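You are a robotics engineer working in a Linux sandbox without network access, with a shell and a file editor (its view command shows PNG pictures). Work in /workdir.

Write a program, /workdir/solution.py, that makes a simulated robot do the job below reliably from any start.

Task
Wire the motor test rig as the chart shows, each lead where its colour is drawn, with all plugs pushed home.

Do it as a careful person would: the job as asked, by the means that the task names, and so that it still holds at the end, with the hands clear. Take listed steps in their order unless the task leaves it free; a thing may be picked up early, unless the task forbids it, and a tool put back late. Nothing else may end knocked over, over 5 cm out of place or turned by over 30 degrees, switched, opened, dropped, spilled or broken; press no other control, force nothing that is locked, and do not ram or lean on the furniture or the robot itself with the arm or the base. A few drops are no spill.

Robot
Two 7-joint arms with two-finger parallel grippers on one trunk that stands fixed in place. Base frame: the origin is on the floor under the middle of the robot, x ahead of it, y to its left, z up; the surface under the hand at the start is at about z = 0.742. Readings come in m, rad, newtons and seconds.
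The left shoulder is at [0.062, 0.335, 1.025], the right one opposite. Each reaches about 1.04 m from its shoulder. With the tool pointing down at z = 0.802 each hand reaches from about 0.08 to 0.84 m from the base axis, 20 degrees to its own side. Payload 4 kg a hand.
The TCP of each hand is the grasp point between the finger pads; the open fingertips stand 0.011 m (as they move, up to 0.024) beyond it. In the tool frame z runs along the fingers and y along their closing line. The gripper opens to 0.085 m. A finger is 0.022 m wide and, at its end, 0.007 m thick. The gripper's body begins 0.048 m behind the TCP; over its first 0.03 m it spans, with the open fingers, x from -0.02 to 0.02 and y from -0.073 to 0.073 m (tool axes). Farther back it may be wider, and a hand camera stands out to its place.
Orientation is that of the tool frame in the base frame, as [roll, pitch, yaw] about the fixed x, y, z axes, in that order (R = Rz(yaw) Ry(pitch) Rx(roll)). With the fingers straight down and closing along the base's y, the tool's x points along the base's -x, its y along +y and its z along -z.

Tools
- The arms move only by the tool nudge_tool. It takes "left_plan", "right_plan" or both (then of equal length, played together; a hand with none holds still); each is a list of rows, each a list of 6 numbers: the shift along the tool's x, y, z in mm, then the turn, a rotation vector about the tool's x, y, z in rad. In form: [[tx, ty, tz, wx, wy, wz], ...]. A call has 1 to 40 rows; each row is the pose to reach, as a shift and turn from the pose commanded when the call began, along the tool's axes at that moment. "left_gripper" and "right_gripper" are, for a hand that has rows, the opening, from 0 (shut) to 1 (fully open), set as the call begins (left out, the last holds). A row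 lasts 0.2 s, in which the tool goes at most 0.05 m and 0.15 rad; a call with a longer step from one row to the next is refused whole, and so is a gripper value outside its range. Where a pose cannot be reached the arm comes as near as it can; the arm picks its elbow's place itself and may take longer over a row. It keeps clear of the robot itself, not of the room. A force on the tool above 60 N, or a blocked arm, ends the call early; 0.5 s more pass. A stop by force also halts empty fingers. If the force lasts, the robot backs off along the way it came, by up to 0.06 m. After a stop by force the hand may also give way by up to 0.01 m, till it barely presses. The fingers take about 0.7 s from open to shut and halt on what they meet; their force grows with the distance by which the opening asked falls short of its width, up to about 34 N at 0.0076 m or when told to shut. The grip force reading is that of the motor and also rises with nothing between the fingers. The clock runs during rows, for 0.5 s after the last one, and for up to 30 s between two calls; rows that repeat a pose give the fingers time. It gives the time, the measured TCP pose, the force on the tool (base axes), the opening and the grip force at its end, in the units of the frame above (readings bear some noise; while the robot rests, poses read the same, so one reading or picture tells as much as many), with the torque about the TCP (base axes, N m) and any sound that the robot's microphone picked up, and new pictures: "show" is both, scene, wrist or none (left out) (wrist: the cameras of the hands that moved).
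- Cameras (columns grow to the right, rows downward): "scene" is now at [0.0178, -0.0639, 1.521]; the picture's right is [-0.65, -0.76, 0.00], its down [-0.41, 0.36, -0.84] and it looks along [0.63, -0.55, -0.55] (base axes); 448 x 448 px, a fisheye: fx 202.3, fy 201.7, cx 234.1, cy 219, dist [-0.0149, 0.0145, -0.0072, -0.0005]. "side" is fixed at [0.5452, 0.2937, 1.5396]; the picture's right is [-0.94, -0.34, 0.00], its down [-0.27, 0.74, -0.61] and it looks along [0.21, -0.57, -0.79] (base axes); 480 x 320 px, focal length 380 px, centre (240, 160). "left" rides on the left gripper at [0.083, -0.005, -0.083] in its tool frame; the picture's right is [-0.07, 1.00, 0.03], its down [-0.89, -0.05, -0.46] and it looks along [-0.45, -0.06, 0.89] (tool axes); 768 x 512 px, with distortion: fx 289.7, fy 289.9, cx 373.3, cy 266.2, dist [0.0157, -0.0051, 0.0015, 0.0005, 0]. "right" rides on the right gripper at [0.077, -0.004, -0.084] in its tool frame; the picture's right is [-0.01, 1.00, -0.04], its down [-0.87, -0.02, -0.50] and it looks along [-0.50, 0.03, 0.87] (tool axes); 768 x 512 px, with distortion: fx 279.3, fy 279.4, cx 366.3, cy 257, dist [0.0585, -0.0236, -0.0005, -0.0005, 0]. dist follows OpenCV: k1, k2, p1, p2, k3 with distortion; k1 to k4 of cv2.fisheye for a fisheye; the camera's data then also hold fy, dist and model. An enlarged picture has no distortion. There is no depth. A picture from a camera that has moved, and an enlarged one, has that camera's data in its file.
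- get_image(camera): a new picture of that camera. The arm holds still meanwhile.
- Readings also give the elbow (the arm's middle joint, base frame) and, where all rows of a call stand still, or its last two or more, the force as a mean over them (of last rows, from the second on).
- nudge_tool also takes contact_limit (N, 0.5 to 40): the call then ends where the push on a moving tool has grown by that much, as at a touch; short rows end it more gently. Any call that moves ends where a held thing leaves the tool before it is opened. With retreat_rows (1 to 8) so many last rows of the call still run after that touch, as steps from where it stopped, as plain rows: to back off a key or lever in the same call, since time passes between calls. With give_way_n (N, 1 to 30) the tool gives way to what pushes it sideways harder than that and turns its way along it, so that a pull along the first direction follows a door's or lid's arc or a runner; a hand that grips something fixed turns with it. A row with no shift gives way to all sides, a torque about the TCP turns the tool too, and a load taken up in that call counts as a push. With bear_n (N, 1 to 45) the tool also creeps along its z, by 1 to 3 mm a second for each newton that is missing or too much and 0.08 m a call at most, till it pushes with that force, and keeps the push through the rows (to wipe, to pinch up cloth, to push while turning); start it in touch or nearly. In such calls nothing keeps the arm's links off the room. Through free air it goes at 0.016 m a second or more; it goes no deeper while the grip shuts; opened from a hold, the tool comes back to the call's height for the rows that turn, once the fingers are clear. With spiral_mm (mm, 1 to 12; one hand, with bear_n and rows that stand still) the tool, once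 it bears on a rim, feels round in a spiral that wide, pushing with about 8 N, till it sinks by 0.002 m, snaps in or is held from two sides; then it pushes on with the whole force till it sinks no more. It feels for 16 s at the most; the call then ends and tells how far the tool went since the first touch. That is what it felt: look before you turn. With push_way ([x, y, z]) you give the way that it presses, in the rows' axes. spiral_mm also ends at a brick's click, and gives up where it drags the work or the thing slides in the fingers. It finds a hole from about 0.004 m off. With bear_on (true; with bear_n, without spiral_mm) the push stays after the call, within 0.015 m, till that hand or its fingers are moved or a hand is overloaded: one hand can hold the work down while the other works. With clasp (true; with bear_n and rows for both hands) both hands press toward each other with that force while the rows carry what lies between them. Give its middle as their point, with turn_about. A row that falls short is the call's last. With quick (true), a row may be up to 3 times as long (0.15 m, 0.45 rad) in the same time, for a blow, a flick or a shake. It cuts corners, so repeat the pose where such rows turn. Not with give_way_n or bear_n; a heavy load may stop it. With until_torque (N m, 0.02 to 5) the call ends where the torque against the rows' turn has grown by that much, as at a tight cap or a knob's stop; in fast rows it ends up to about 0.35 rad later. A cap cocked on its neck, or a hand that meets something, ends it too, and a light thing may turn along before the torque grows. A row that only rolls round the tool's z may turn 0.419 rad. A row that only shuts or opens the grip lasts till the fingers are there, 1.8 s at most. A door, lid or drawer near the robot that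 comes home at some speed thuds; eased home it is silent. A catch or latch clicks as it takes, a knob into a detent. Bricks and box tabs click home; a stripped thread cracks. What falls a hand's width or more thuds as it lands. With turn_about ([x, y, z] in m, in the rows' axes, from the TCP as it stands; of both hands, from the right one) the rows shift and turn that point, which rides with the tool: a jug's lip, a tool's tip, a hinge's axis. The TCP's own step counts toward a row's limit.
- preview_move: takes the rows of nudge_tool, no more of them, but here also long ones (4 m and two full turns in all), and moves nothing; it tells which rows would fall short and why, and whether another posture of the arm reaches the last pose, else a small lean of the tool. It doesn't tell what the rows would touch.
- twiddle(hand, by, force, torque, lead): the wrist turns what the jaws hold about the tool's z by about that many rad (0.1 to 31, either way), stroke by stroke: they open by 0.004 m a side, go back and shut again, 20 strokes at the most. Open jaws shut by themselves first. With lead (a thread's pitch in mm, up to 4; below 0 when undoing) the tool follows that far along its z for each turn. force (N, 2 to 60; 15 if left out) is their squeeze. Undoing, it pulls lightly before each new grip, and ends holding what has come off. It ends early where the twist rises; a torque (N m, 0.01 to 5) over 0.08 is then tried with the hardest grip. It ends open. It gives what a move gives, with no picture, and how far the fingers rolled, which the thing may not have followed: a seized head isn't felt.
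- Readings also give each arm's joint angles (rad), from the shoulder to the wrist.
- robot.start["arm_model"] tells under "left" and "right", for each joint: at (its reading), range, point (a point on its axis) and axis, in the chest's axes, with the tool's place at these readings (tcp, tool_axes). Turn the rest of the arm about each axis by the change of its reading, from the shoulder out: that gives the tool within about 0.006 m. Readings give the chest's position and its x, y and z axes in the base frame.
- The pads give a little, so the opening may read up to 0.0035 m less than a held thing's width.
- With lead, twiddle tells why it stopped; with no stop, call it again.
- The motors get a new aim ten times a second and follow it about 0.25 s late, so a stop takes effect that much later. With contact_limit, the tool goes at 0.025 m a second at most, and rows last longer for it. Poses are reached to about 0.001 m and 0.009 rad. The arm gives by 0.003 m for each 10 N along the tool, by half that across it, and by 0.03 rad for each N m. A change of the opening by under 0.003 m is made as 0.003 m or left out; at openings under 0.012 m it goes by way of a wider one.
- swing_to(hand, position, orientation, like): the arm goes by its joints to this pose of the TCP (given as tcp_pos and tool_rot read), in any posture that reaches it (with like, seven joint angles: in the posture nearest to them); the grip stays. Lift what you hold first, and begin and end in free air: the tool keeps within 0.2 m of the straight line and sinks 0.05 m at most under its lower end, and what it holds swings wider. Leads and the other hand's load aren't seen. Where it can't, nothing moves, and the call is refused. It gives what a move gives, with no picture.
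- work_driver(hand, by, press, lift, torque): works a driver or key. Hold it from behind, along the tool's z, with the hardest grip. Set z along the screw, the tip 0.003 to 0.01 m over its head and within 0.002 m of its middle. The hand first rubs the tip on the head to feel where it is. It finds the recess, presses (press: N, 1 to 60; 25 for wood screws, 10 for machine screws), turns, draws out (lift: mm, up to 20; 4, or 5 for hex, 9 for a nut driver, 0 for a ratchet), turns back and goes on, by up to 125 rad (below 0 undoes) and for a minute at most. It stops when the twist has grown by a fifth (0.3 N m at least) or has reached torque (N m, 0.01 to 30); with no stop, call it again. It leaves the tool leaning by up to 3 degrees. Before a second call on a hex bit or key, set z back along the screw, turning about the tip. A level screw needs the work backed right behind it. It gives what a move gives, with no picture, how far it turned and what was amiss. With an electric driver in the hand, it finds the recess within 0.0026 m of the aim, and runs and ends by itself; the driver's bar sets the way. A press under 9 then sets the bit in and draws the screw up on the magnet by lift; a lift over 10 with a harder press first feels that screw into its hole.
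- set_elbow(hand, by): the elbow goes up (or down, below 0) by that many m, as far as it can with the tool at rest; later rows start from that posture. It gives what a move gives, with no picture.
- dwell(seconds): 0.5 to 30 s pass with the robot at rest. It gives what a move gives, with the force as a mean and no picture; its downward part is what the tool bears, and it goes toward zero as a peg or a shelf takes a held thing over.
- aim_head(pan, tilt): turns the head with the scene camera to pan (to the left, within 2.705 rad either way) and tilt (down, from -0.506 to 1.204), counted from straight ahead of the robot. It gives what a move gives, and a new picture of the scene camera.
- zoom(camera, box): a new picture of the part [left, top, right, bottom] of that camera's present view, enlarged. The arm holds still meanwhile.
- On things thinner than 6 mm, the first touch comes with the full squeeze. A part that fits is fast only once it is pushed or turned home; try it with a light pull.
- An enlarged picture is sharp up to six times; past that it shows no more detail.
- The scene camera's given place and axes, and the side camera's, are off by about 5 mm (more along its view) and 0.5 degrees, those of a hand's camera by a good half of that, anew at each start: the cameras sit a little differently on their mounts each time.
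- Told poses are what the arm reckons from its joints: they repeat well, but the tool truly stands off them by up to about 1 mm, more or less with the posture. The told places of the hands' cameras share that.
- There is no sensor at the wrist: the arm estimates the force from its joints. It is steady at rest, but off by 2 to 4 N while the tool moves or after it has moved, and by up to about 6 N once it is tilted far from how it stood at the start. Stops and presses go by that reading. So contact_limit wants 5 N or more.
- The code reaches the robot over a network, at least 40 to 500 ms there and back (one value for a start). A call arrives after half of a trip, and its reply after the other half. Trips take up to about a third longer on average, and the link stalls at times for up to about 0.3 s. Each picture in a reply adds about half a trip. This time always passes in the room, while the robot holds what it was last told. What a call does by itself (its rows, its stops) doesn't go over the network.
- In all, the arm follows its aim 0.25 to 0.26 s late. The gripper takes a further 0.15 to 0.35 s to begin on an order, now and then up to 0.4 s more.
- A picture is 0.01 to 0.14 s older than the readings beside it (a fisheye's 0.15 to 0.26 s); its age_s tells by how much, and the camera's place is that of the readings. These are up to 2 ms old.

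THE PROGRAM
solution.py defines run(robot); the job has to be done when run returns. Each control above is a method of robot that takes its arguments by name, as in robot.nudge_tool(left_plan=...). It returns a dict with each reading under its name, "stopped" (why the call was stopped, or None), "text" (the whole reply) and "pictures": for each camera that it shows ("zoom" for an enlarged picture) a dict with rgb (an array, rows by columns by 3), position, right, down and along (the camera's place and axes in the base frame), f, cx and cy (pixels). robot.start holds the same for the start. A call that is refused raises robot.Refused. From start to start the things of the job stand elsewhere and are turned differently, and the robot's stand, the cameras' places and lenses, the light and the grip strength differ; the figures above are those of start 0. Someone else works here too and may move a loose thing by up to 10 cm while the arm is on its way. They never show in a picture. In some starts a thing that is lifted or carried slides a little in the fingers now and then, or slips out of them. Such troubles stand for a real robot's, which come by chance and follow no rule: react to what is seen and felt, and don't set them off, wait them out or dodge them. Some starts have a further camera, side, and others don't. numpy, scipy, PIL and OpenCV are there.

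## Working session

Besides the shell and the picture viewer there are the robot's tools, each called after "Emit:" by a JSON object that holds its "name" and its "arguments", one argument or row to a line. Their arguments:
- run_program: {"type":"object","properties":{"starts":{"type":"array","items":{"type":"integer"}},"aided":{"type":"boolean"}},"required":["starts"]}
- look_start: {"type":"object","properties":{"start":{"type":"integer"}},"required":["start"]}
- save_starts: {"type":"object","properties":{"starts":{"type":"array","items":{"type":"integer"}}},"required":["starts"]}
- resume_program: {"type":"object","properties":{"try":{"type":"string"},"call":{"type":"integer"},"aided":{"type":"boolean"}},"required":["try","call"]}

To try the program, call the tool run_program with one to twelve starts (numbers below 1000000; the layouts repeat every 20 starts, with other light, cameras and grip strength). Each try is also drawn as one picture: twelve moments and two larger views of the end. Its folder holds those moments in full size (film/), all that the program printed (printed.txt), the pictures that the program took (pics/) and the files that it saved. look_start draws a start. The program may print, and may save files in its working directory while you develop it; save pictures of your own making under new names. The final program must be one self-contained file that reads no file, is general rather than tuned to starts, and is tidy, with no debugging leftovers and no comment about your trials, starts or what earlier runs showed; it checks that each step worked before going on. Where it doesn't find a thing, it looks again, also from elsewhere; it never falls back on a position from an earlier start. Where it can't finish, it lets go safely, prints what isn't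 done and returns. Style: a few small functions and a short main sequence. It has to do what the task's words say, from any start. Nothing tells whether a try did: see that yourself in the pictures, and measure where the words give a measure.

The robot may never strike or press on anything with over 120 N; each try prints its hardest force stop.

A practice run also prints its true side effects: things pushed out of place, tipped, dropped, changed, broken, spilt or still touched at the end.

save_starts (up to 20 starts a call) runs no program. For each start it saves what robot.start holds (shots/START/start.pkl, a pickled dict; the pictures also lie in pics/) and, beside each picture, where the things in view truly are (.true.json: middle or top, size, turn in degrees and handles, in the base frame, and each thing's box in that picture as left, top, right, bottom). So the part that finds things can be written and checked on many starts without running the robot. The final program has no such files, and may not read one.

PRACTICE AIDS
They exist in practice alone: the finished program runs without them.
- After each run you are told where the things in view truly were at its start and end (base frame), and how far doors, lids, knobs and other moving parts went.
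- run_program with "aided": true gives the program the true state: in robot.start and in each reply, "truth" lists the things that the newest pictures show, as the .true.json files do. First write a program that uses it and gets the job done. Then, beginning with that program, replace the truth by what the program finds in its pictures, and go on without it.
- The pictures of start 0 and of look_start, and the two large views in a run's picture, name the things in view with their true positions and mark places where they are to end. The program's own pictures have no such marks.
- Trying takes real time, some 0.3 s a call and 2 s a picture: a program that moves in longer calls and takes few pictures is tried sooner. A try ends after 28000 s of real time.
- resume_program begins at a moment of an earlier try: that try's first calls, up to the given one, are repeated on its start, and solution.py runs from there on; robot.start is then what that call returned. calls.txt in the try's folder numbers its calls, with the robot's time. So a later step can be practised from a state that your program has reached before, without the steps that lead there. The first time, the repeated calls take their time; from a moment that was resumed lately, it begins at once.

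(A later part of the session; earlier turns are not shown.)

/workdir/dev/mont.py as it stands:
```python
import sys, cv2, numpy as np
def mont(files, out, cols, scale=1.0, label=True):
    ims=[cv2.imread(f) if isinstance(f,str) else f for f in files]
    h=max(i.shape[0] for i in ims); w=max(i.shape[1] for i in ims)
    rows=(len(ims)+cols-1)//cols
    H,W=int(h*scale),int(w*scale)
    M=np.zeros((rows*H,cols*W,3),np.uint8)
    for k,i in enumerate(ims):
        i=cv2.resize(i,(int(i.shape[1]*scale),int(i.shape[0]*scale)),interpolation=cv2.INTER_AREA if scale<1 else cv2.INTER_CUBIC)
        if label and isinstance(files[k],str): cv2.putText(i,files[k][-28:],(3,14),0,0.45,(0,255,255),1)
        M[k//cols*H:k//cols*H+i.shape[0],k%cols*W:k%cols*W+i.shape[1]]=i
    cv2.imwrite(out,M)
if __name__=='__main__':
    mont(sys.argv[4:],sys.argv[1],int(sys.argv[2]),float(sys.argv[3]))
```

View /workdir/view/b.png

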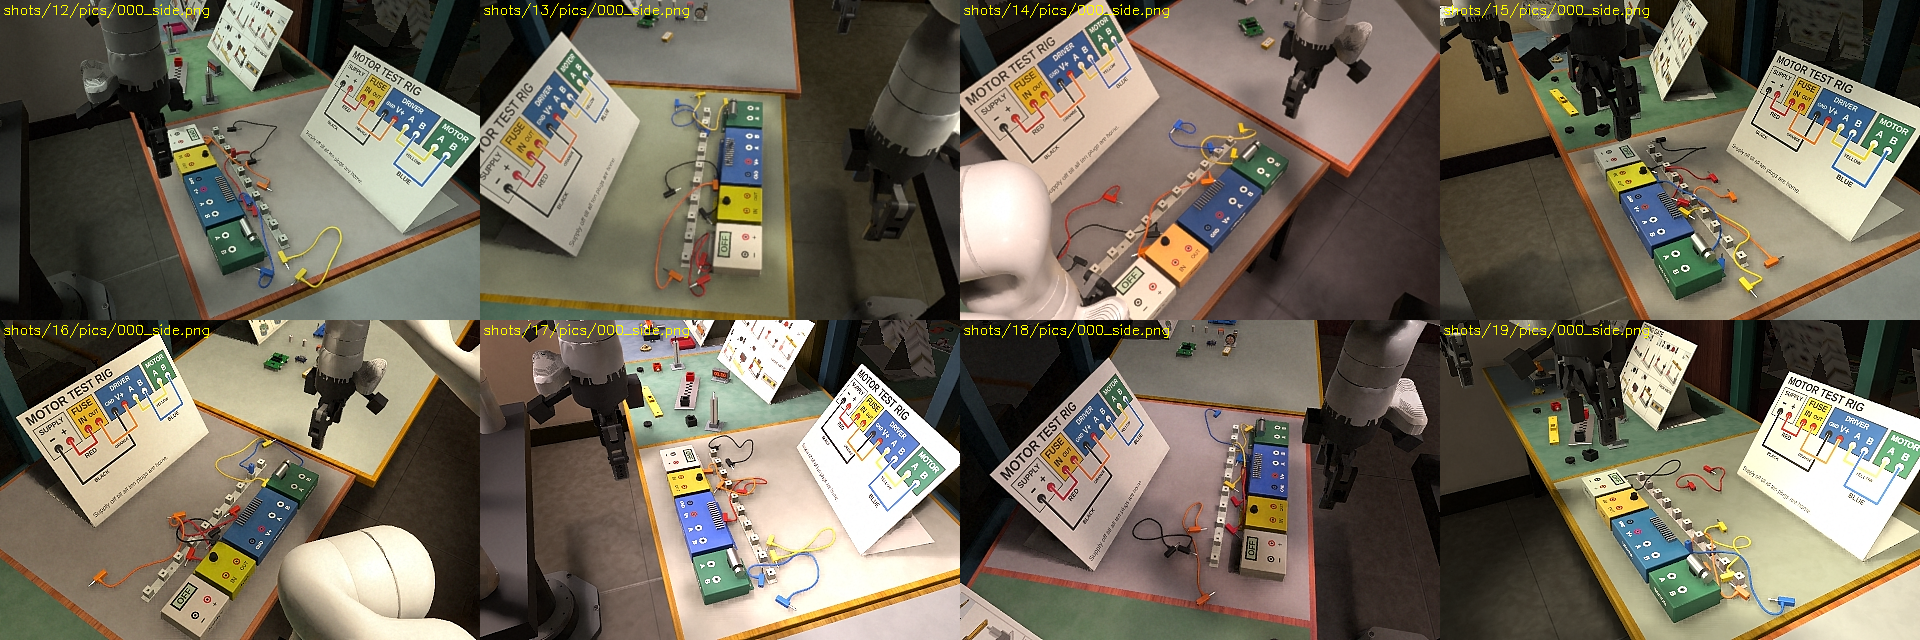

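```bash
cd /workdir; cat > solution.py <<'EOF'
import numpy as np, pickle, os, sys, time
from scipy.spatial.transform import Rotation as Rot

def pose(r,h):
    return np.array(r[h+'_tcp_pos']), Rot.from_euler('xyz', r[h+'_tool_rot']).as_matrix()
def go(robot, r, h, p, R, **kw):
    p0,R0=pose(r,h)
    d=R0.T@(np.array(p)-p0); w=Rot.from_matrix(R0.T@R).as_rotvec()
    n=int(max(np.linalg.norm(d)/0.04, np.linalg.norm(w)/0.12))+1
    rows=[list(np.r_[d*1000,w]*(k+1)/n) for k in range(n)]
    return robot.nudge_tool(**{h+'_plan':rows},**kw)
DOWN=np.diag([-1.,1,-1])
def run(robot):
    print(os.getcwd(), os.listdir('.'), sys.version, os.cpu_count())
    r=robot.start
    r=robot.aim_head(pan=-0.25,tilt=0.65)
    print(r['text'])
    z=robot.zoom(camera='scene',box=[164,150,304,290]); print(z['text']); print({k:(v if k!='rgb' else v.shape) for k,v in z['pictures']['zoom'].items()})
    R=Rot.from_euler('y',0.35).as_matrix()@DOWN
    r=go(robot,r,'right',[0.72,-0.45,0.93],R,show='wrist'); print(r['text'])
    for box in ([0,0,384,256],[384,0,768,256],[192,128,576,384],[256,150,384,278]):
        t=time.time()
        z=robot.zoom(camera='right',box=box); print({k:(v if k!='rgb' else v.shape) for k,v in z['pictures']['zoom'].items()},z.get('time_s'),time.time()-t)
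    print(z['text'], z.keys())
    r=go(robot,r,'right',[0.72,-0.15,0.93],R,show='wrist'); print(r['text'])
    for box in ([128,50,384,306],[384,50,640,306]):
        z=robot.zoom(camera='right',box=box)
    print(robot.preview_move(right_plan=[[-400,0,0,0,0,0]]))
EOF
```

```text
(no output)
```

Emit:
{"name": "run_program", "arguments": {
  "starts": [0],
  "aided": true
}}

```text
start 0: the program ran to its end; ended at 8 s after 11 calls; force stops 0; side effects: none; picture: runs/002_start0/film.png
truly, at the start (base frame, m): black lead middle [0.736, -0.054, 0.758]; black plug middle [0.731, -0.013, 0.748], turned 0.0 degrees; black plug middle [0.659, 0.022, 0.748], turned -87.0 degrees; red lead middle [0.717, -0.145, 0.751]; red plug middle [0.656, -0.129, 0.751], turned -4.0 degrees; red plug middle [0.655, -0.201, 0.751], turned 74.0 degrees; orange lead middle [0.697, -0.453, 0.749]; orange plug middle [0.705, -0.57, 0.748], turned -68.0 degrees; orange plug middle [0.646, -0.479, 0.748], turned 157.0 degrees; yellow lead middle [0.734, -0.383, 0.75]; yellow plug middle [0.642, -0.285, 0.751], turned 152.0 degrees; yellow plug middle [0.706, -0.521, 0.748], turned -93.0 degrees; blue lead middle [0.676, -0.525, 0.759]; blue plug middle [0.599, -0.541, 0.749], turned 106.0 degrees; blue plug middle [0.637, -0.536, 0.748], turned 160.0 degrees; knurled nut middle [0.561, 0.194, 0.749], turned -110.0 degrees
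truly, at the end (base frame, m): black lead middle [0.736, -0.054, 0.758]; black plug middle [0.731, -0.013, 0.748], turned 0.0 degrees; black plug middle [0.659, 0.022, 0.748], turned -87.0 degrees; red lead middle [0.717, -0.145, 0.751]; red plug middle [0.656, -0.129, 0.751], turned -4.0 degrees; red plug middle [0.655, -0.201, 0.751], turned 74.0 degrees; orange lead middle [0.697, -0.453, 0.749]; orange plug middle [0.705, -0.57, 0.748], turned -68.0 degrees; orange plug middle [0.646, -0.479, 0.748], turned 157.0 degrees; yellow lead middle [0.734, -0.383, 0.75]; yellow plug middle [0.642, -0.285, 0.751], turned 152.0 degrees; yellow plug middle [0.706, -0.521, 0.748], turned -93.0 degrees; blue lead middle [0.676, -0.525, 0.759]; blue plug middle [0.599, -0.541, 0.749], turned 106.0 degrees; blue plug middle [0.637, -0.536, 0.748], turned 160.0 degrees; knurled nut middle [0.561, 0.194, 0.749], turned -110.0 degrees
h': [{'name': 'black lead', 'centre': [0.736, -0.054, 0.758], 'corners': [[0.788, -0.052, 0.762], [0.664, 0.013, 0.748], [0.666, -0.02, 0.752], [0.757, -0.109, 0.761]], 'top_z': 0.774}, {'name': 'black plug', 'centre': [0.731, -0.013, 0.748], 'size': [0.012, 0.02, 0.048], 'yaw': 0.0, 'tilt': 90, 'foot_top_z': [0.742, 0.754]}, {'name': 'black plug', 'centre': [0.659, 0.022, 0.748], 'size': [0.012, 0.02, 0.048], 'yaw': -87.0, 'tilt': 90, 'foot_top_z': [0.742, 0.754]}, {'name': 'red lead', 'centre': [0.717, -0.145, 0.751], 'corners': [[0.78, -0.121, 0.747], [0.647, -0.099, 0.755], [0.664, -0.204, 0.751], [0.717, -0.209, 0.746]], 'top_z': 0.76}, {'name': 'red plug', 'centre': [0.656, -0.129, 0.751], 'size': [0.012, 0.02, 0.048], 'yaw': -4.0, 'tilt': 90, 'foot_top_z': [0.745, 0.757]}, {'name': 'red plug', 'centre': [0.655, -0.201, 0.751], 'size': [0.012,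 0.02, 0.048], 'yaw': 74.0, 'tilt': 97, 'foot_top_z': [0.742, 0.761]}, {'name': 'orange lead', 'centre': [0.697, -0.453, 0.749], 'corners': [[0.735, -0.396, 0.754], [0.677, -0.404, 0.752], [0.631, -0.476, 0.748], [0.7, -0.562, 0.748]], 'top_z': 0.758}, {'name': 'orange plug', 'centre': [0.705, -0.57, 0.748], 'size': [0.012, 0.02, 0.048], 'yaw': -68.0, 'tilt': 90, 'foot_top_z': [0.742, 0.754]}, {'name': 'orange plug', 'centre': [0.646, -0.479, 0.748], 'size': [0.012, 0.02, 0.048], 'yaw': 157.0, 'tilt': 90, 'foot_top_z': [0.742, 0.754]}, {'name': 'yellow lead', 'centre': [0.734, -0.383, 0.75], 'corners': [[0.786, -0.38, 0.761], [0.78, -0.346, 0.746], [0.652, -0.288, 0.751], [0.705, -0.51, 0.748]], 'top_z': 0.763}, {'name': 'yellow plug', 'centre': [0.642, -0.285, 0.751], 'size': [0.012, 0.02, 0.048], 'yaw': 152.0, 'tilt': 90, 'foot_top_z': [0.745, 0.757]}, {'name': 'yellow plug', 'centre': [0.706, -0.521, 0.748], 'size': [0.012, 0.02, 0.048], 'yaw': -93.0, 'tilt': 90, 'foot_top_z': [0.742, 0.754]}, {'name': 'blue lead', 'centre': [0.676, -0.525, 0.759], 'corners': [[0.729, -0.49, 0.76], [0.722, -0.484, 0.774], [0.604, -0.55, 0.751], [0.615, -0.568, 0.748]], 'top_z': 0.779}, {'name': 'blue plug', 'centre': [0.599, -0.541, 0.749], 'size': [0.012, 0.02, 0.048], 'yaw': 106.0, 'tilt': 90, 'foot_top_z': [0.742, 0.757]}, {'name': 'blue plug', 'centre': [0.637, -0.536, 0.748], 'size': [0.012, 0.02, 0.048], 'yaw': 160.0, 'tilt': 90, 'foot_top_z': [0.742, 0.755]}, {'name': 'knurled nut', 'centre': [0.561, 0.194, 0.749], 'size': [0.028, 0.028, 0.015], 'yaw': -110.0, 'tilt': 0, 'foot_top_z': [0.742, 0.757]}], 'pictures': {}}
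```

```bash
cd /workdir; ls -R runs | head -60; cut -c1-420 runs/002_start0/printed.txt; cat runs/002_start0/calls.txt | cut -c1-200
```

```text
runs:
002_start0

runs/002_start0:
calls.txt
film
film.png
pics
printed.txt
solution.py

runs/002_start0/film:
00_0s.png
01_0s.png
02_1s.png
03_1s.png
04_1s.png
05_1s.png
06_7s.png
07_7s.png
08_7s.png
09_7s.png
10_8s.png
11_8s.png

runs/002_start0/pics:
000_left.json
000_left.png
000_right.json
000_right.png
000_scene.json
000_scene.png
000_side.json
000_side.png
001_scene.json
001_scene.png
002_zoom.json
002_zoom.png
003_right.json
003_right.png
004_zoom.json
004_zoom.png
005_zoom.json
005_zoom.png
006_zoom.json
006_zoom.png
007_zoom.json
007_zoom.png
008_right.json
008_right.png
010_zoom.json
010_zoom.png
011_zoom.json
011_zoom.png
/workdir/runs/002_start0 ['.link', 'solution.py', 'printed.txt', 'pics'] 3.13.15 (main, Aug  5 2026, 12:25:43) [GCC 15.3.0] 2
time_s: 1.4
left_tcp_pos: [0.4565, 0.0597, 1.02]
left_tool_rot: [3.142, 0.0, 3.14]
left_wrist_force: [0.0, 0.0, 0.0]
left_ft_torque: [-0.01, -0.04, 0.02]
left_width: 0.0852
left_grasp_force: 0.0
left_joint angles: [0.38, 0.456, -0.342, 1.382, 0.154, 1.33, 2.417]
left_elbow: [0.2319, 0.2671, 1.404]
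right_tcp_pos: [0.4849, -0.4654, 1.0627]
right_tool_rot: [3.142, 0.002, 3.141]
right_wrist_force: [0.4, 0.0, 0.1]
right_ft_torque: [0.0, 0.03, 0.0]
right_width: 0.0852
right_grasp_force: 0.0
right_joint angles: [0.354, 0.445, 1.045, 1.431, -0.384, 1.482, -2.461]
right_elbow: [0.237, -0.2729, 1.402]
chest position: [-0.0, -0.0, 1.0248]
chest axes: [[1.0, 0.0, 0.0], [0.0, 1.0, 0.0], [0.0, 0.0, 1.0]]
head pan, tilt: [-0.251, 0.649]
2.92 times; it has an f, cx and cy of its own
{'position': array([ 0.0354, -0.0235,  1.5146]), 'right': array([-0.2488, -0.9685,  0.    ]), 'down': array([-0.5853,  0.1504, -0.7967]), 'along': array([ 0.7717, -0.1982, -0.6043]), 'f': 590.9, 'cx': 224.2, 'cy': 220.5, 'age_s': 0.218, 'rgb': (448, 448, 3)}
time_s: 4.8
left_tcp_pos: [0.4565, 0.0596, 1.02]
left_tool_rot: [3.142, 0.0, 3.14]
left_wrist_force: [0.5, -0.6, -0.6]
left_ft_torque: [0.08, 0.15, 0.02]
left_width: 0.0852
left_grasp_force: 0.0
left_joint angles: [0.38, 0.456, -0.342, 1.382, 0.154, 1.33, 2.417]
left_elbow: [0.2319, 0.2671, 1.404]
right_tcp_pos: [0.6612, -0.454, 0.9631]
right_tool_rot: [3.138, -0.26, -3.14]
right_wrist_force: [1.3, 1.8, -0.5]
right_ft_torque: [-0.22, 0.19, 0.15]
right_width: 0.0852
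right_grasp_force: 0.1
right_joint angles: [-0.136, 1.15, 0.489, 0.216, -0.389, 2.051, -2.878]
right_elbow: [0.4409, -0.388, 1.1939]
right hand out of reach, approached as far as the arm can: row 6 (row 6: joint 6 at its end (1 is at the shoulder); short by 0.029 m and 0.035 rad)
right joints allow a turn about the tool's z of: [0.175, -5.934]
chest position: [-0.0, -0.0, 1.0248]
chest axes: [[1.0, 0.0, 0.0], [0.0, 1.0, 0.0], [0.0, 0.0, 1.0]]
head pan, tilt: [-0.251, 0.649]
{'position': array([ 0.6084, -0.4579,  1.0643]), 'right': array([0.016 , 0.9991, 0.0398]), 'down': array([ 0.9654, -0.0259,  0.2592]), 'along': array([ 0.26  ,  0.0343, -0.965 ]), 'f': 556.8, 'cx': 732.5, 'cy': 513.4, 'age_s': 0.042, 'rgb': (512, 768, 3)} None 0.5916883945465088
{'position': array([ 0.6084, -0.4579,  1.0643]), 'right': array([0.016 , 0.9991, 0.0398]), 'down': array([ 0.9654, -0.0259,  0.2592]), 'along': array([ 0.26  ,  0.0343, -0.965 ]), 'f': 512.8, 'cx': -31.7, 'cy': 511.5, 'age_s': 0.029, 'rgb': (512, 768, 3)} None 0.6023564338684082
{'position': array([ 0.6084, -0.4579,  1.0643]), 'right': array([0.016 , 0.9991, 0.0398]), 'down': array([ 0.9654, -0.0259,  0.2592]), 'along': array([ 0.26  ,  0.0343, -0.965 ]), 'f': 565.0, 'cx': 349.6, 'cy': 257.7, 'age_s': 0.026, 'rgb': (512, 768, 3)} None 0.580909013748169
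{'position': array([ 0.6084, -0.4579,  1.0643]), 'right': array([0.016 , 0.9991, 0.0398]), 'down': array([ 0.9655, -0.0259,  0.2592]), 'along': array([ 0.2599,  0.0343, -0.965 ]), 'f': 1125.4, 'cx': 568.5, 'cy': 427.2, 'age_s': 0.056, 'rgb': (512, 768, 3)} None 0.6116235256195068
4.03 times; it has an f, cx and cy of its own dict_keys(['stopped', 'text', '4.03 times; it has an f, cx and cy of its own', 'truth', 'pictures'])
time_s: 7.2
left_tcp_pos: [0.4566, 0.0599, 1.0199]
left_tool_rot: [3.142, 0.0, 3.14]
left_wrist_force: [0.1, -0.7, -0.8]
left_ft_torque: [0.09, 0.14, -0.01]
left_width: 0.0852
left_grasp_force: 0.1
left_joint angles: [0.379, 0.456, -0.342, 1.382, 0.154, 1.33, 2.417]
left_elbow: [0.2319, 0.268, 1.4039]
right_tcp_pos: [0.6695, -0.3966, 0.9549]
right_tool_rot: [-3.137, -0.267, -3.142]
right_wrist_force: [0.5, 0.7, -0.5]
right_ft_torque: [-0.06, 0.07, 0.07]
right_width: 0.0852
right_grasp_force: 0.0
right_joint angles: [-0.093, 1.155, 0.028, 0.223, 0.009, 2.026, -3.03]
right_elbow: [0.443, -0.3711, 1.1939]
right hand out of reach, approached as far as the arm can: row 2 (row 2: joint 6, 7 at its end (1 is at the shoulder); short by 0.02 m and 0.017 rad)
right joints allow a turn about the tool's z of: [0.0, -6.109]
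chest position: [-0.0, -0.0, 1.0248]
chest axes: [[1.0, 0.0, 0.0], [0.0, 1.0, 0.0], [0.0, 0.0, 1.0]]
head pan, tilt: [-0.251, 0.649]
{'stopped': None, 'text': 'right hand would fall short: row 1 (row 1: joint 6, 7 at its end (1 is at the shoulder); short by 0.397 m and 0.0 rad; no clear posture reaches the last pose from here)', 'right hand would fall short': 'row 1 (row 1: joint 6, 7 at its end (1 is at the shoulder); short by 0.397 m and 0.0 rad; no clear posture reaches the last pose from here)', 'truth': [{'name': 'black lead', 'centre': [0.73
1 1.4 s aim_head
2 1.5 s zoom
3 4.8 s nudge_tool
4 4.9 s zoom
5 5.0 s zoom
6 5.1 s zoom
7 5.3 s zoom
8 7.2 s nudge_tool
9 7.3 s zoom
10 7.4 s zoom
11 7.5 s preview_move
```

```bash
cd /workdir; P=runs/002_start0/pics; python3 dev/mont.py view/a.png 2 1 $P/002_zoom.png $P/003_right.png $P/006_zoom.png $P/007_zoom.png $P/010_zoom.png $P/011_zoom.png
```

```text
(no output)
```

View /workdir/view/a.png

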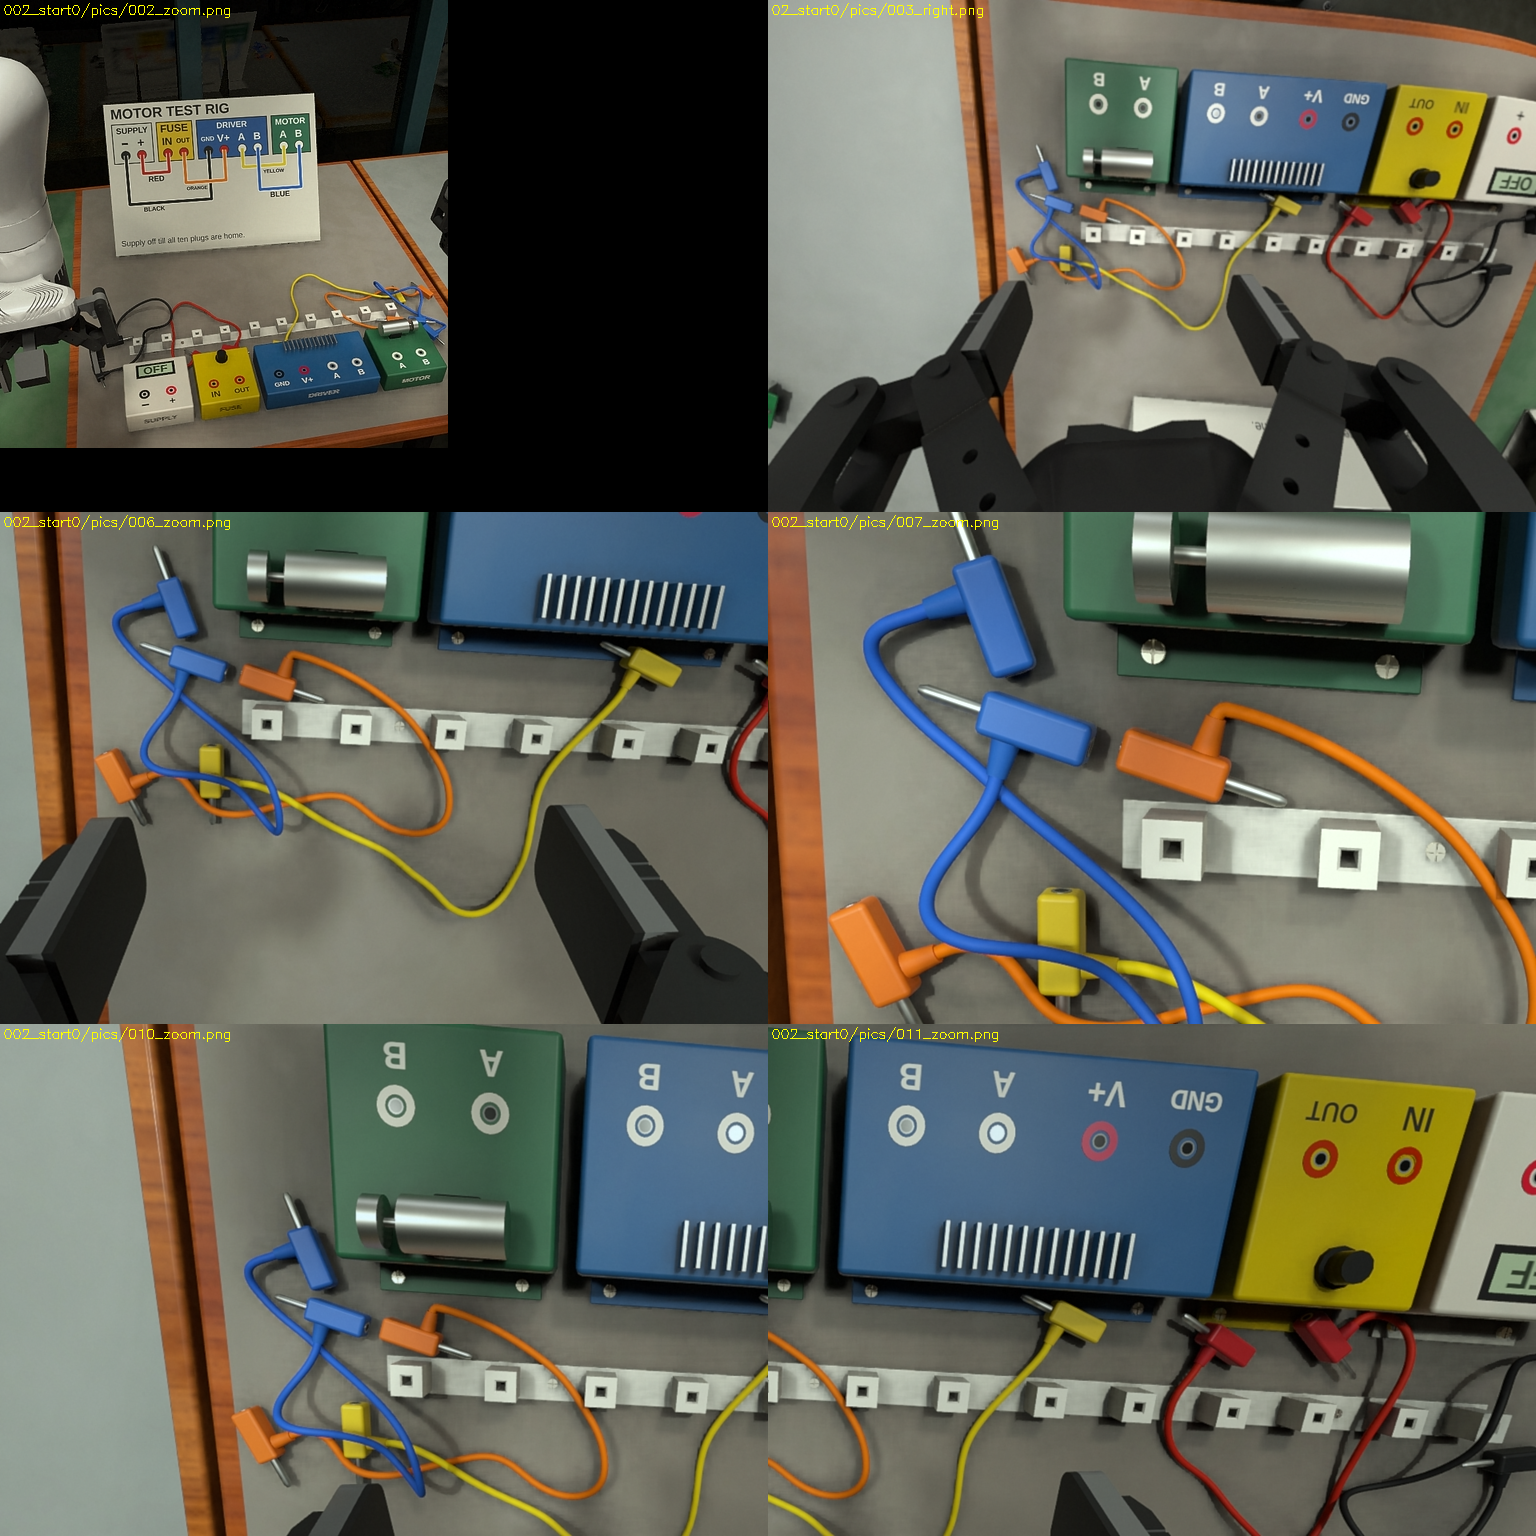

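Emit:
{"name": "save_starts", "arguments": {
  "starts": [20,21,24,40,44,64]
}}

```text
shots/20: start.pkl, pics/000_scene.true.json, pics/000_right.true.json, pics/000_left.true.json, pics/000_side.true.json
shots/21: start.pkl, pics/000_scene.true.json, pics/000_right.true.json, pics/000_left.true.json, pics/000_side.true.json
shots/24: start.pkl, pics/000_scene.true.json, pics/000_right.true.json, pics/000_left.true.json, pics/000_side.true.json
shots/40: start.pkl, pics/000_scene.true.json, pics/000_right.true.json, pics/000_left.true.json, pics/000_side.true.json
shots/44: start.pkl, pics/000_scene.true.json, pics/000_right.true.json, pics/000_left.true.json, pics/000_side.true.json
shots/64: start.pkl, pics/000_scene.true.json, pics/000_right.true.json, pics/000_left.true.json, pics/000_side.true.json
```

```bash
cd /workdir; python3 - <<'EOF'
import json,pickle,glob,numpy as np
from scipy.spatial.transform import Rotation as Rot
np.set_printoptions(precision=4,suppress=True)
for s in (0,20,40,1,21,4,24,44,64):
    st=pickle.load(open(f'shots/{s}/start.pkl','rb'))
    T={}
    for f in glob.glob(f'shots/{s}/pics/*.true.json'):
        for t in json.load(open(f))['things']:
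            T[(t['name'],tuple(t['centre']))]=t
    print(s,'L',st['left_tcp_pos'],'R',st['right_tcp_pos'],list(st['pictures']),st['chest position'])
    print('   ',' '.join(f"{k[0][:3]}({k[1][0]*1000:.0f},{k[1][1]*1000:.0f},{k[1][2]*1000:.0f})t{t['tilt']}" for k,t in sorted(T.items()) if 'plug' in k[0]))
st=pickle.load(open(f'shots/0/start.pkl','rb'))
for h in ('left','right'):
    m=st['arm_model'][h]
    R=np.eye(3);t=np.zeros(3)
    for i in range(7):
        a=np.array(m['axis'][i]);p=np.array(m['point'][i])
        print(h,i,R@p+t,R@a)
        Ri=Rot.from_rotvec(-a*m['at'][i]).as_matrix()
        t=R@(p-Ri@p)+t;R=R@Ri
    print(R@m['tcp']+t); print(R@np.array(m['tool_axes']).T)
for s in range(20):
    st=pickle.load(open(f'shots/{s}/start.pkl','rb'))
    o=[]
    for h in ('left','right'):
        R=Rot.from_euler('xyz',st[h+'_tool_rot']).as_matrix();c=st['pictures'][h]
        o+=[(R.T@(c['position']-st[h+'_tcp_pos'])*1000).round(),(R.T@c['along']).round(2),round(c['f'])]
    print(s,*o)
EOF
```

```text
0 L [0.4565, 0.0597, 1.02] R [0.4847, -0.4657, 1.0627] ['scene', 'right', 'left', 'side'] [-0.0, -0.0, 1.0248]
    bla(659,22,748)t90 bla(731,-13,748)t90 blu(599,-541,749)t90 blu(637,-536,748)t90 ora(646,-479,748)t90 ora(705,-570,748)t90 red(655,-201,751)t97 red(656,-129,751)t90 yel(642,-285,751)t90 yel(706,-521,748)t90
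20 L [0.3744, 0.036, 1.0403] R [0.5173, -0.4921, 1.0414] ['scene', 'right', 'left', 'side'] [-0.0001, -0.0001, 1.0246]
    bla(659,22,748)t90 bla(732,-11,748)t90 blu(600,-540,749)t90 blu(637,-536,748)t90 ora(643,-484,748)t90 ora(705,-570,748)t90 red(655,-201,751)t97 red(656,-129,751)t90 yel(642,-285,751)t90 yel(706,-521,748)t90
40 L [0.4554, 0.0631, 1.1068] R [0.4728, -0.4143, 1.0201] ['scene', 'right', 'left', 'side'] [0.0001, -0.0001, 1.0249]
    bla(659,23,748)t90 bla(732,-11,748)t90 blu(599,-539,749)t90 blu(637,-536,748)t90 ora(637,-478,748)t90 ora(706,-570,748)t90 red(655,-201,751)t97 red(656,-129,751)t90 yel(642,-285,751)t90 yel(706,-521,748)t90
1 L [0.5263, 0.136, 0.9987] R [0.4371, -0.3875, 1.0659] ['scene', 'right', 'left', 'side'] [0.0001, -0.0001, 1.0248]
    bla(814,77,738)t90 bla(874,115,738)t90 blu(690,-234,741)t95 blu(825,-329,739)t90 ora(680,-143,740)t85 ora(688,-276,742)t89 red(714,131,739)t90 red(777,-118,738)t90 yel(687,-100,738)t90 yel(691,-429,741)t90
21 L [0.5377, 0.0778, 1.0171] R [0.4929, -0.4153, 1.035] ['scene', 'right', 'left', 'side'] [-0.0001, 0.0001, 1.0249]
    bla(813,77,738)t90 bla(873,115,738)t90 blu(690,-234,741)t95 blu(822,-329,739)t90 ora(681,-143,740)t85 ora(688,-276,741)t89 red(715,131,739)t90 red(777,-118,739)t90 yel(687,-100,738)t90 yel(691,-429,741)t89
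4 L [0.4629, 0.4228, 1.0684] R [0.3763, 0.0025, 1.0763] ['scene', 'right', 'left', 'side'] [-0.0, 0.0001, 1.0249]
    bla(612,556,750)t90 bla(623,468,750)t90 blu(836,42,750)t90 blu(916,77,751)t90 ora(541,575,750)t90 ora(703,306,755)t102 red(672,364,750)t90 red(753,399,750)t90 yel(625,328,751)t90 yel(819,209,750)t90
24 L [0.4628, 0.5617, 1.0929] R [0.3758, -0.0157, 1.0935] ['scene', 'right', 'left', 'side'] [-0.0, -0.0, 1.0247]
    bla(612,557,750)t90 bla(622,468,750)t90 blu(837,41,750)t90 blu(916,77,751)t90 ora(541,576,750)t90 ora(703,307,755)t102 red(670,364,750)t90 red(758,404,750)t90 yel(624,329,750)t90 yel(819,209,750)t90
44 L [0.4116, 0.5407, 1.1023] R [0.3756, -0.0083, 1.035] ['scene', 'right', 'left', 'side'] [-0.0001, 0.0001, 1.0247]
    bla(613,556,750)t90 bla(622,467,750)t90 blu(837,41,750)t90 blu(917,77,751)t90 ora(541,576,750)t90 ora(703,307,755)t102 red(668,363,750)t90 red(759,402,750)t90 yel(624,328,750)t90 yel(819,209,750)t90
64 L [0.4119, 0.4729, 1.1032] R [0.3761, -0.0058, 1.0529] ['scene', 'right', 'left', 'side'] [-0.0001, -0.0001, 1.0249]
    bla(612,557,750)t90 bla(622,468,750)t90 blu(839,40,750)t90 blu(921,84,751)t90 ora(540,575,750)t90 ora(703,307,755)t102 red(673,365,750)t90 red(739,380,750)t90 yel(625,328,751)t90 yel(820,212,750)t90
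left 0 [ 0.06    0.33   -0.1284] [ 0.  0. -1.]
left 1 [0.06   0.3354 0.    ] [0.0001 1.     0.    ]
left 2 [0.06   0.3418 0.2104] [0. 0. 1.]
left 3 [0.06   0.3354 0.4208] [-0.      1.     -0.0001]
left 4 [0.06   0.329  0.6292] [-0.0001  0.      1.    ]
left 5 [0.06   0.3288 0.7352] [-0.0001  1.     -0.0001]
left 6 [0.06   0.3287 0.9026] [-0.0001  0.      1.    ]
[0.06   0.3287 1.0447]
[[-1.      0.     -0.0001]
 [-0.     -1.      0.    ]
 [-0.0001  0.      1.    ]]
right 0 [ 0.06   -0.33   -0.1284] [0. 0. 1.]
right 1 [ 0.06   -0.3353 -0.    ] [0.0001 1.     0.    ]
right 2 [ 0.06   -0.3417  0.2104] [ 0.0001 -0.0001 -1.    ]
right 3 [ 0.06   -0.3353  0.4207] [ 0.0001  1.     -0.0001]
right 4 [ 0.0599 -0.3289  0.6292] [ 0.0001 -0.0001 -1.    ]
right 5 [ 0.06   -0.3288  0.7351] [ 0.0001  1.     -0.0001]
right 6 [ 0.06   -0.3286  0.9025] [ 0.     -0.0001 -1.    ]
[ 0.06   -0.3286  1.0446]
[[-1.     -0.0001 -0.    ]
 [ 0.0001 -1.      0.0001]
 [-0.      0.0001  1.    ]]
0 [ 84.  -4. -82.] [-0.45 -0.06  0.89] 290 [ 77.  -4. -85.] [-0.5   0.03  0.87] 279
1 [ 86.   5. -86.] [-0.39 -0.    0.92] 228 [ 77.  -0. -84.] [-0.45  0.01  0.89] 257
2 [ 82.  -1. -81.] [-0.41 -0.03  0.91] 315 [ 80.   1. -85.] [-0.45  0.02  0.89] 228
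3 [ 85.  -1. -84.] [-0.45 -0.04  0.89] 226 [ 82.   1. -84.] [-0.39  0.04  0.92] 282
4 [ 82.   4. -81.] [-0.39  0.02  0.92] 260 [ 82.   4. -83.] [-0.4  -0.02  0.92] 312
5 [ 83.  -0. -81.] [-0.37 -0.04  0.93] 226 [ 83.   6. -86.] [-0.44  0.06  0.9 ] 289
6 [ 83.   1. -80.] [-0.41  0.07  0.91] 250 [ 82.   4. -87.] [-0.38  0.02  0.93] 279
7 [ 78.   2. -83.] [-0.42  0.06  0.9 ] 208 [ 85.   7. -86.] [-0.43 -0.05  0.9 ] 283
8 [ 80.   3. -85.] [-0.4  -0.04  0.91] 258 [ 81.   3. -81.] [-0.39 -0.04  0.92] 280
9 [ 84.   5. -79.] [-0.38  0.02  0.92] 244 [ 85.   2. -87.] [-0.46  0.06  0.89] 250
10 [ 81.   2. -85.] [-0.46  0.02  0.89] 267 [ 84.   5. -86.] [-0.38 -0.01  0.93] 256
11 [ 80.  -3. -85.] [-0.5   0.    0.87] 281 [ 83.  -1. -86.] [-0.46  0.04  0.89] 250
12 [ 85.   0. -84.] [-0.45 -0.03  0.89] 305 [ 85.   0. -84.] [-0.45 -0.06  0.89] 282
13 [ 78.   4. -84.] [-0.47 -0.01  0.88] 264 [ 76.   2. -86.] [-0.46  0.01  0.89] 276
14 [ 84.   2. -81.] [-0.43  0.05  0.9 ] 258 [ 84.  -5. -83.] [-0.36  0.01  0.93] 252
15 [ 84.   0. -81.] [-0.5  -0.04  0.87] 262 [ 77.   4. -85.] [-0.44  0.04  0.9 ] 284
16 [ 75.   5. -81.] [-0.36  0.05  0.93] 258 [ 79.  -3. -80.] [-0.5  -0.03  0.87] 276
17 [ 83.   1. -81.] [-0.38 -0.07  0.92] 270 [ 80.  -5. -81.] [-0.4  -0.04  0.91] 282
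18 [ 80.  -4. -80.] [-0.36 -0.05  0.93] 283 [ 74.   3. -81.] [-0.4  -0.    0.92] 260
19 [ 79.  -0. -82.] [-0.37 -0.02  0.93] 292 [ 82.  -5. -84.] [-0.36 -0.05  0.93] 250
```

```bash
cd /workdir; cat > dev/base0.py <<'EOF'
import numpy as np, cv2, pickle, time
from scipy.spatial.transform import Rotation as Rot
X,Y,Z=np.eye(3)
LIMITS=np.array([[-3.054,3.054],[-2.199,2.199],[-3.054,3.054],[0.035,2.531],[-3.054,3.054],[-2.042,2.042],[-3.054,3.054]])
UPPER,FORE,HAND=0.4208,0.3144,0.3095
def unit(v):
    v=np.asarray(v,float); return v/np.linalg.norm(v,axis=-1,keepdims=True)
def turn(axis,a): return Rot.from_rotvec(np.asarray(axis,float)*a).as_matrix()
def wrap(a): return (a+np.pi)%(2*np.pi)-np.pi
def postures(side,p,R,swivel=np.linspace(-1.3,1.3,27)):
    s=1 if side=='left' else -1
    sh=np.array([0.06,0.33*s,1.0248])
    w=p-HAND*R[:,2]-sh; d=np.linalg.norm(w)
    c=(d*d-UPPER**2-FORE**2)/(2*UPPER*FORE)
    if not -0.8<c<0.985: return np.zeros((0,7)),np.zeros(0)
    q4=np.arccos(c); n=w/d; a=(d*d+UPPER**2-FORE**2)/(2*d); b=np.sqrt(UPPER**2-a*a)
    u=unit(Z-n*n[2]); v=np.cross(n,u)
    e=a*n+b*(np.cos(swivel)[:,None]*u+np.sin(swivel)[:,None]*v)
    z3=e/UPPER; z4=(w-e)/FORE; y=unit(np.cross(z3,z4))
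    A=Rot.from_matrix(np.stack([np.cross(y,z3),y,z3],-1)).as_euler('ZYZ')
    R4=np.stack([np.cross(y,z4),y,z4],-1)
    B=Rot.from_matrix(R4.transpose(0,2,1)@R@np.diag([-1.,-1,1])).as_euler('ZYZ')
    B2=wrap(B*[1,-1,1]+[np.pi,0,np.pi])
    q=np.r_[np.c_[A,np.full(len(A),q4),B],np.c_[A,np.full(len(A),q4),B2]]*[-s,1,s,1,s,1,s]
    m=np.minimum(q-LIMITS[:,0],LIMITS[:,1]-q).min(1)
    sw=np.r_[swivel,swivel]
    return q[m>0.03],(np.minimum(m,0.4)-0.15*sw**2)[m>0.03]
class Arm:
    def __init__(s,robot,side):
        s.robot,s.side=robot,side; s.take(robot.start)
    def take(s,r):
        s.r=r; h=s.side
        s.p=np.array(r[h+'_tcp_pos']); s.R=Rot.from_euler('xyz',r[h+'_tool_rot']).as_matrix()
        s.q=np.array(r[h+'_joint angles']); s.width=r[h+'_width']; s.force=np.array(r[h+'_wrist_force'])
        return r
    def move(s,p=None,R=None,grip=None,step=0.04,hold=0,**kw):
        p=s.p if p is None else p; R=s.R if R is None else R
        d=s.R.T@(np.array(p)-s.p); w=Rot.from_matrix(s.R.T@R).as_rotvec()
        n=min(40-hold,int(max(np.linalg.norm(d)/step,np.linalg.norm(w)/0.13))+1)
        rows=[list(np.r_[d*1000,w]*min(1,(k+1)/n)) for k in range(n+hold)]
        if grip is not None: kw[s.side+'_gripper']=float(np.clip(grip/0.085,0,1))
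        return s.take(s.robot.nudge_tool(**{s.side+'_plan':rows},**kw))
    def swing(s,p,R):
        q,m=postures(s.side,np.array(p,float),R)
        if not len(q): print('no ik',p); return None
        q=q[np.argmax(m-0.02*np.abs(q-s.q).sum(1))]
        try: r=s.take(s.robot.swing_to(hand=s.side,position=list(p),orientation=list(Rot.from_matrix(R).as_euler('xyz')),like=list(q)))
        except s.robot.Refused as e: print('refused',e); return None
        print('swing',q.round(2),s.q,(s.p-p).round(4),r['time_s'],r['stopped'])
        return r
    def look(s): return s.robot.get_image(camera=s.side)['pictures'][s.side]
    def zoom(s,box): return s.robot.zoom(camera=s.side,box=[int(b) for b in box])['pictures']['zoom']
def frame(z,x):
    z=unit(z); x=unit(np.asarray(x,float)-z*np.dot(x,z)); return np.stack([x,np.cross(z,x),z],-1)
def view_pose(target,dirn,dist,up):
    """tool pose whose camera looks at target along dirn; picture's up towards `up`"""
    C=frame(dirn,up)
    R=C@turn(Y,0.15)
    return np.asarray(target)-unit(dirn)*dist-R@[0.08,0,-0.083],R
EOF
cat > dev/exp1.py <<'EOF'
def run(robot):
    L,Rr=Arm(robot,'left'),Arm(robot,'right')
    out=[]
    t=time.time()
    L.swing([0.4,0.3,1.05],frame(-Z,-X))
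    for tgt,d,up in (([0.6,-0.42,0.78],[0,0,-1],X),([0.6,-0.27,0.78],[0,0,-1],X),([0.6,-0.12,0.78],[0,0,-1],X),([0.62,-0.15,0.77],[-0.6,0,-1],X),([0.62,-0.4,0.77],[-0.6,0,-1],X),([0.6,-0.4,0.78],[0.7,0,-1],-X),([0.6,-0.15,0.78],[0.7,0,-1],-X),([0.6,-0.42,0.78],[0,0.7,-1],-Y),([0.6,-0.15,0.78],[0,0.7,-1],-Y)):
        if Rr.swing(*view_pose(tgt,d,0.27,up)):
            c=Rr.zoom([174,30,594,310]); out.append((Rr.p,Rr.R,c))
    print(time.time()-t)
    Rr.swing([0.5,-0.15,0.95],frame(-Z,-X))
    L.swing(*view_pose([0.48,-0.15,1.02],-Y,0.33,Z))
    for g in (0.03,):
        Rr.move(grip=g); c=L.zoom([204,60,564,300]); out.append((Rr.p,Rr.R,c))
    Rr.swing([0.5,-0.15,0.95],frame(-Z,Y))
    for g in (0.085,0.04,0.024,0.012,0.0):
        Rr.move(grip=g); print(g,Rr.width); c=L.zoom([204,60,564,300]); out.append((Rr.p,Rr.R,c))
    pickle.dump(out,open('out.pkl','wb'))
    print(time.time()-t)
EOF
cat dev/base0.py dev/exp1.py > solution.py; python3 - <<'EOF'
import pickle,sys
sys.path.insert(0,'dev')
from base0 import *
st=pickle.load(open(f'shots/0/start.pkl','rb'))
for h in ('left','right'):
    q,m=postures(h,np.array(st[h+'_tcp_pos']),Rot.from_euler('xyz',st[h+'_tool_rot']).as_matrix())
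    print(q[np.abs(q-st[h+'_joint angles']).sum(1).argmin()].round(2),st[h+'_joint angles'])
EOF
```

```text
[ 0.35  0.45 -0.4   1.39  0.17  1.33  2.4 ] [0.379, 0.456, -0.342, 1.382, 0.154, 1.33, 2.417]
[ 0.32  0.46  1.    1.41 -0.39  1.48 -2.47] [0.354, 0.445, 1.045, 1.429, -0.384, 1.482, -2.461]
```

Emit:
{"name": "run_program", "arguments": {
  "starts": [0]
}}

```text
start 0: the program ran to its end; ended at 69 s after 30 calls; force stops 0; side effects: none; picture: runs/004_start0/film.png
truly, at the start (base frame, m): black lead middle [0.736, -0.054, 0.758]; black plug middle [0.731, -0.013, 0.748], turned 0.0 degrees; black plug middle [0.659, 0.022, 0.748], turned -87.0 degrees; red lead middle [0.717, -0.145, 0.751]; red plug middle [0.656, -0.129, 0.751], turned -4.0 degrees; red plug middle [0.655, -0.201, 0.751], turned 74.0 degrees; orange lead middle [0.697, -0.453, 0.749]; orange plug middle [0.705, -0.57, 0.748], turned -68.0 degrees; orange plug middle [0.646, -0.479, 0.748], turned 157.0 degrees; yellow lead middle [0.734, -0.383, 0.75]; yellow plug middle [0.642, -0.285, 0.751], turned 152.0 degrees; yellow plug middle [0.706, -0.521, 0.748], turned -93.0 degrees; blue lead middle [0.676, -0.525, 0.759]; blue plug middle [0.599, -0.541, 0.749], turned 106.0 degrees; blue plug middle [0.637, -0.536, 0.748], turned 160.0 degrees; knurled nut middle [0.561, 0.194, 0.749], turned -110.0 degrees
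truly, at the end (base frame, m): black lead middle [0.736, -0.054, 0.758]; black plug middle [0.731, -0.013, 0.748], turned 0.0 degrees; black plug middle [0.659, 0.022, 0.748], turned -87.0 degrees; red lead middle [0.717, -0.145, 0.751]; red plug middle [0.656, -0.129, 0.751], turned -4.0 degrees; red plug middle [0.655, -0.201, 0.751], turned 74.0 degrees; orange lead middle [0.697, -0.453, 0.749]; orange plug middle [0.705, -0.57, 0.748], turned -68.0 degrees; orange plug middle [0.646, -0.479, 0.748], turned 157.0 degrees; yellow lead middle [0.734, -0.383, 0.75]; yellow plug middle [0.642, -0.285, 0.751], turned 152.0 degrees; yellow plug middle [0.706, -0.521, 0.748], turned -93.0 degrees; blue lead middle [0.676, -0.525, 0.759]; blue plug middle [0.637, -0.536, 0.748], turned 160.0 degrees; knurled nut middle [0.561, 0.194, 0.749], turned -110.0 degrees; crossbar middle [0.581, 0.382, 0.752], turned -95.0 degrees
swing [-1.04  0.35 -1.5   1.75  0.36  1.38  2.62] [-0.983  0.393 -1.449  1.724  0.393  1.379  2.606] [-0.0001  0.0006 -0.0002] 4.2 None
swing [ 0.23  0.45  0.64  1.68 -0.38  0.97  0.53] [ 0.211  0.426  0.602  1.7   -0.351  0.963  0.513] [-0.      0.      0.0001] 13.5 None
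swing [ 0.46  0.41  0.45  1.7  -0.21  0.93  0.06] [ 0.457  0.4    0.449  1.707 -0.201  0.935  0.054] [-0.0002  0.0004 -0.0001] 15.8 None
swing [ 0.71  0.5   0.38  1.55 -0.15  0.99 -0.31] [ 0.723  0.494  0.412  1.55  -0.166  1.004 -0.29 ] [-0.0001  0.0005 -0.0001] 17.8 None
no ik [ 0.65334606 -0.15        0.95521499]
no ik [ 0.65334606 -0.4         0.95521499]
swing [ 0.06  0.28  0.31  1.95 -0.39  0.5  -2.61] [ 0.089  0.276  0.354  1.96  -0.414  0.503 -2.585] [ 0.0005 -0.0002 -0.0003] 25.4 None
swing [ 0.27  0.35 -0.26  1.84 -2.6  -0.61 -0.89] [ 0.246  0.363 -0.29   1.834 -2.578 -0.616 -0.904] [ 0.0001 -0.0002  0.0004] 32.6 None
swing [-0.47  0.8   0.    1.03 -0.41  1.54 -1.04] [-0.459  0.798  0.031  1.03  -0.431  1.546 -1.028] [ 0.     -0.0001  0.0001] 40.5 None
swing [-0.01  0.64  0.    1.33 -0.49  1.22 -1.38] [-0.014  0.634 -0.01   1.342 -0.487  1.206 -1.379] [-0.0002  0.0008  0.0004] 42.5 None
27.842374324798584
swing [ 0.14  0.5  -0.38  1.55  0.2   1.13  2.58] [ 0.127  0.515 -0.403  1.541  0.218  1.131  2.56 ] [-0.0004 -0.0002  0.0001] 54.7 None
refused it found no way there; nothing moved
swing [ 0.14  0.5  -0.38  1.55  0.2   1.13  1.01] [ 0.155  0.511 -0.356  1.538  0.19   1.131  1.018] [-0.0001  0.     -0.0002] 61.5 None
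0.085 0.0852
0.04 0.0404
0.024 0.0244
0.012 0.0116
0.0 0.0
45.977527379989624
```

```bash
cd /workdir; P=runs/004_start0/pics; python3 dev/mont.py view/a.png 2 1 $(ls $P/*zoom.png | head -7 | sed -n '1p;3p;4p;5p;6p;7p')
```

```text
(no output)
```

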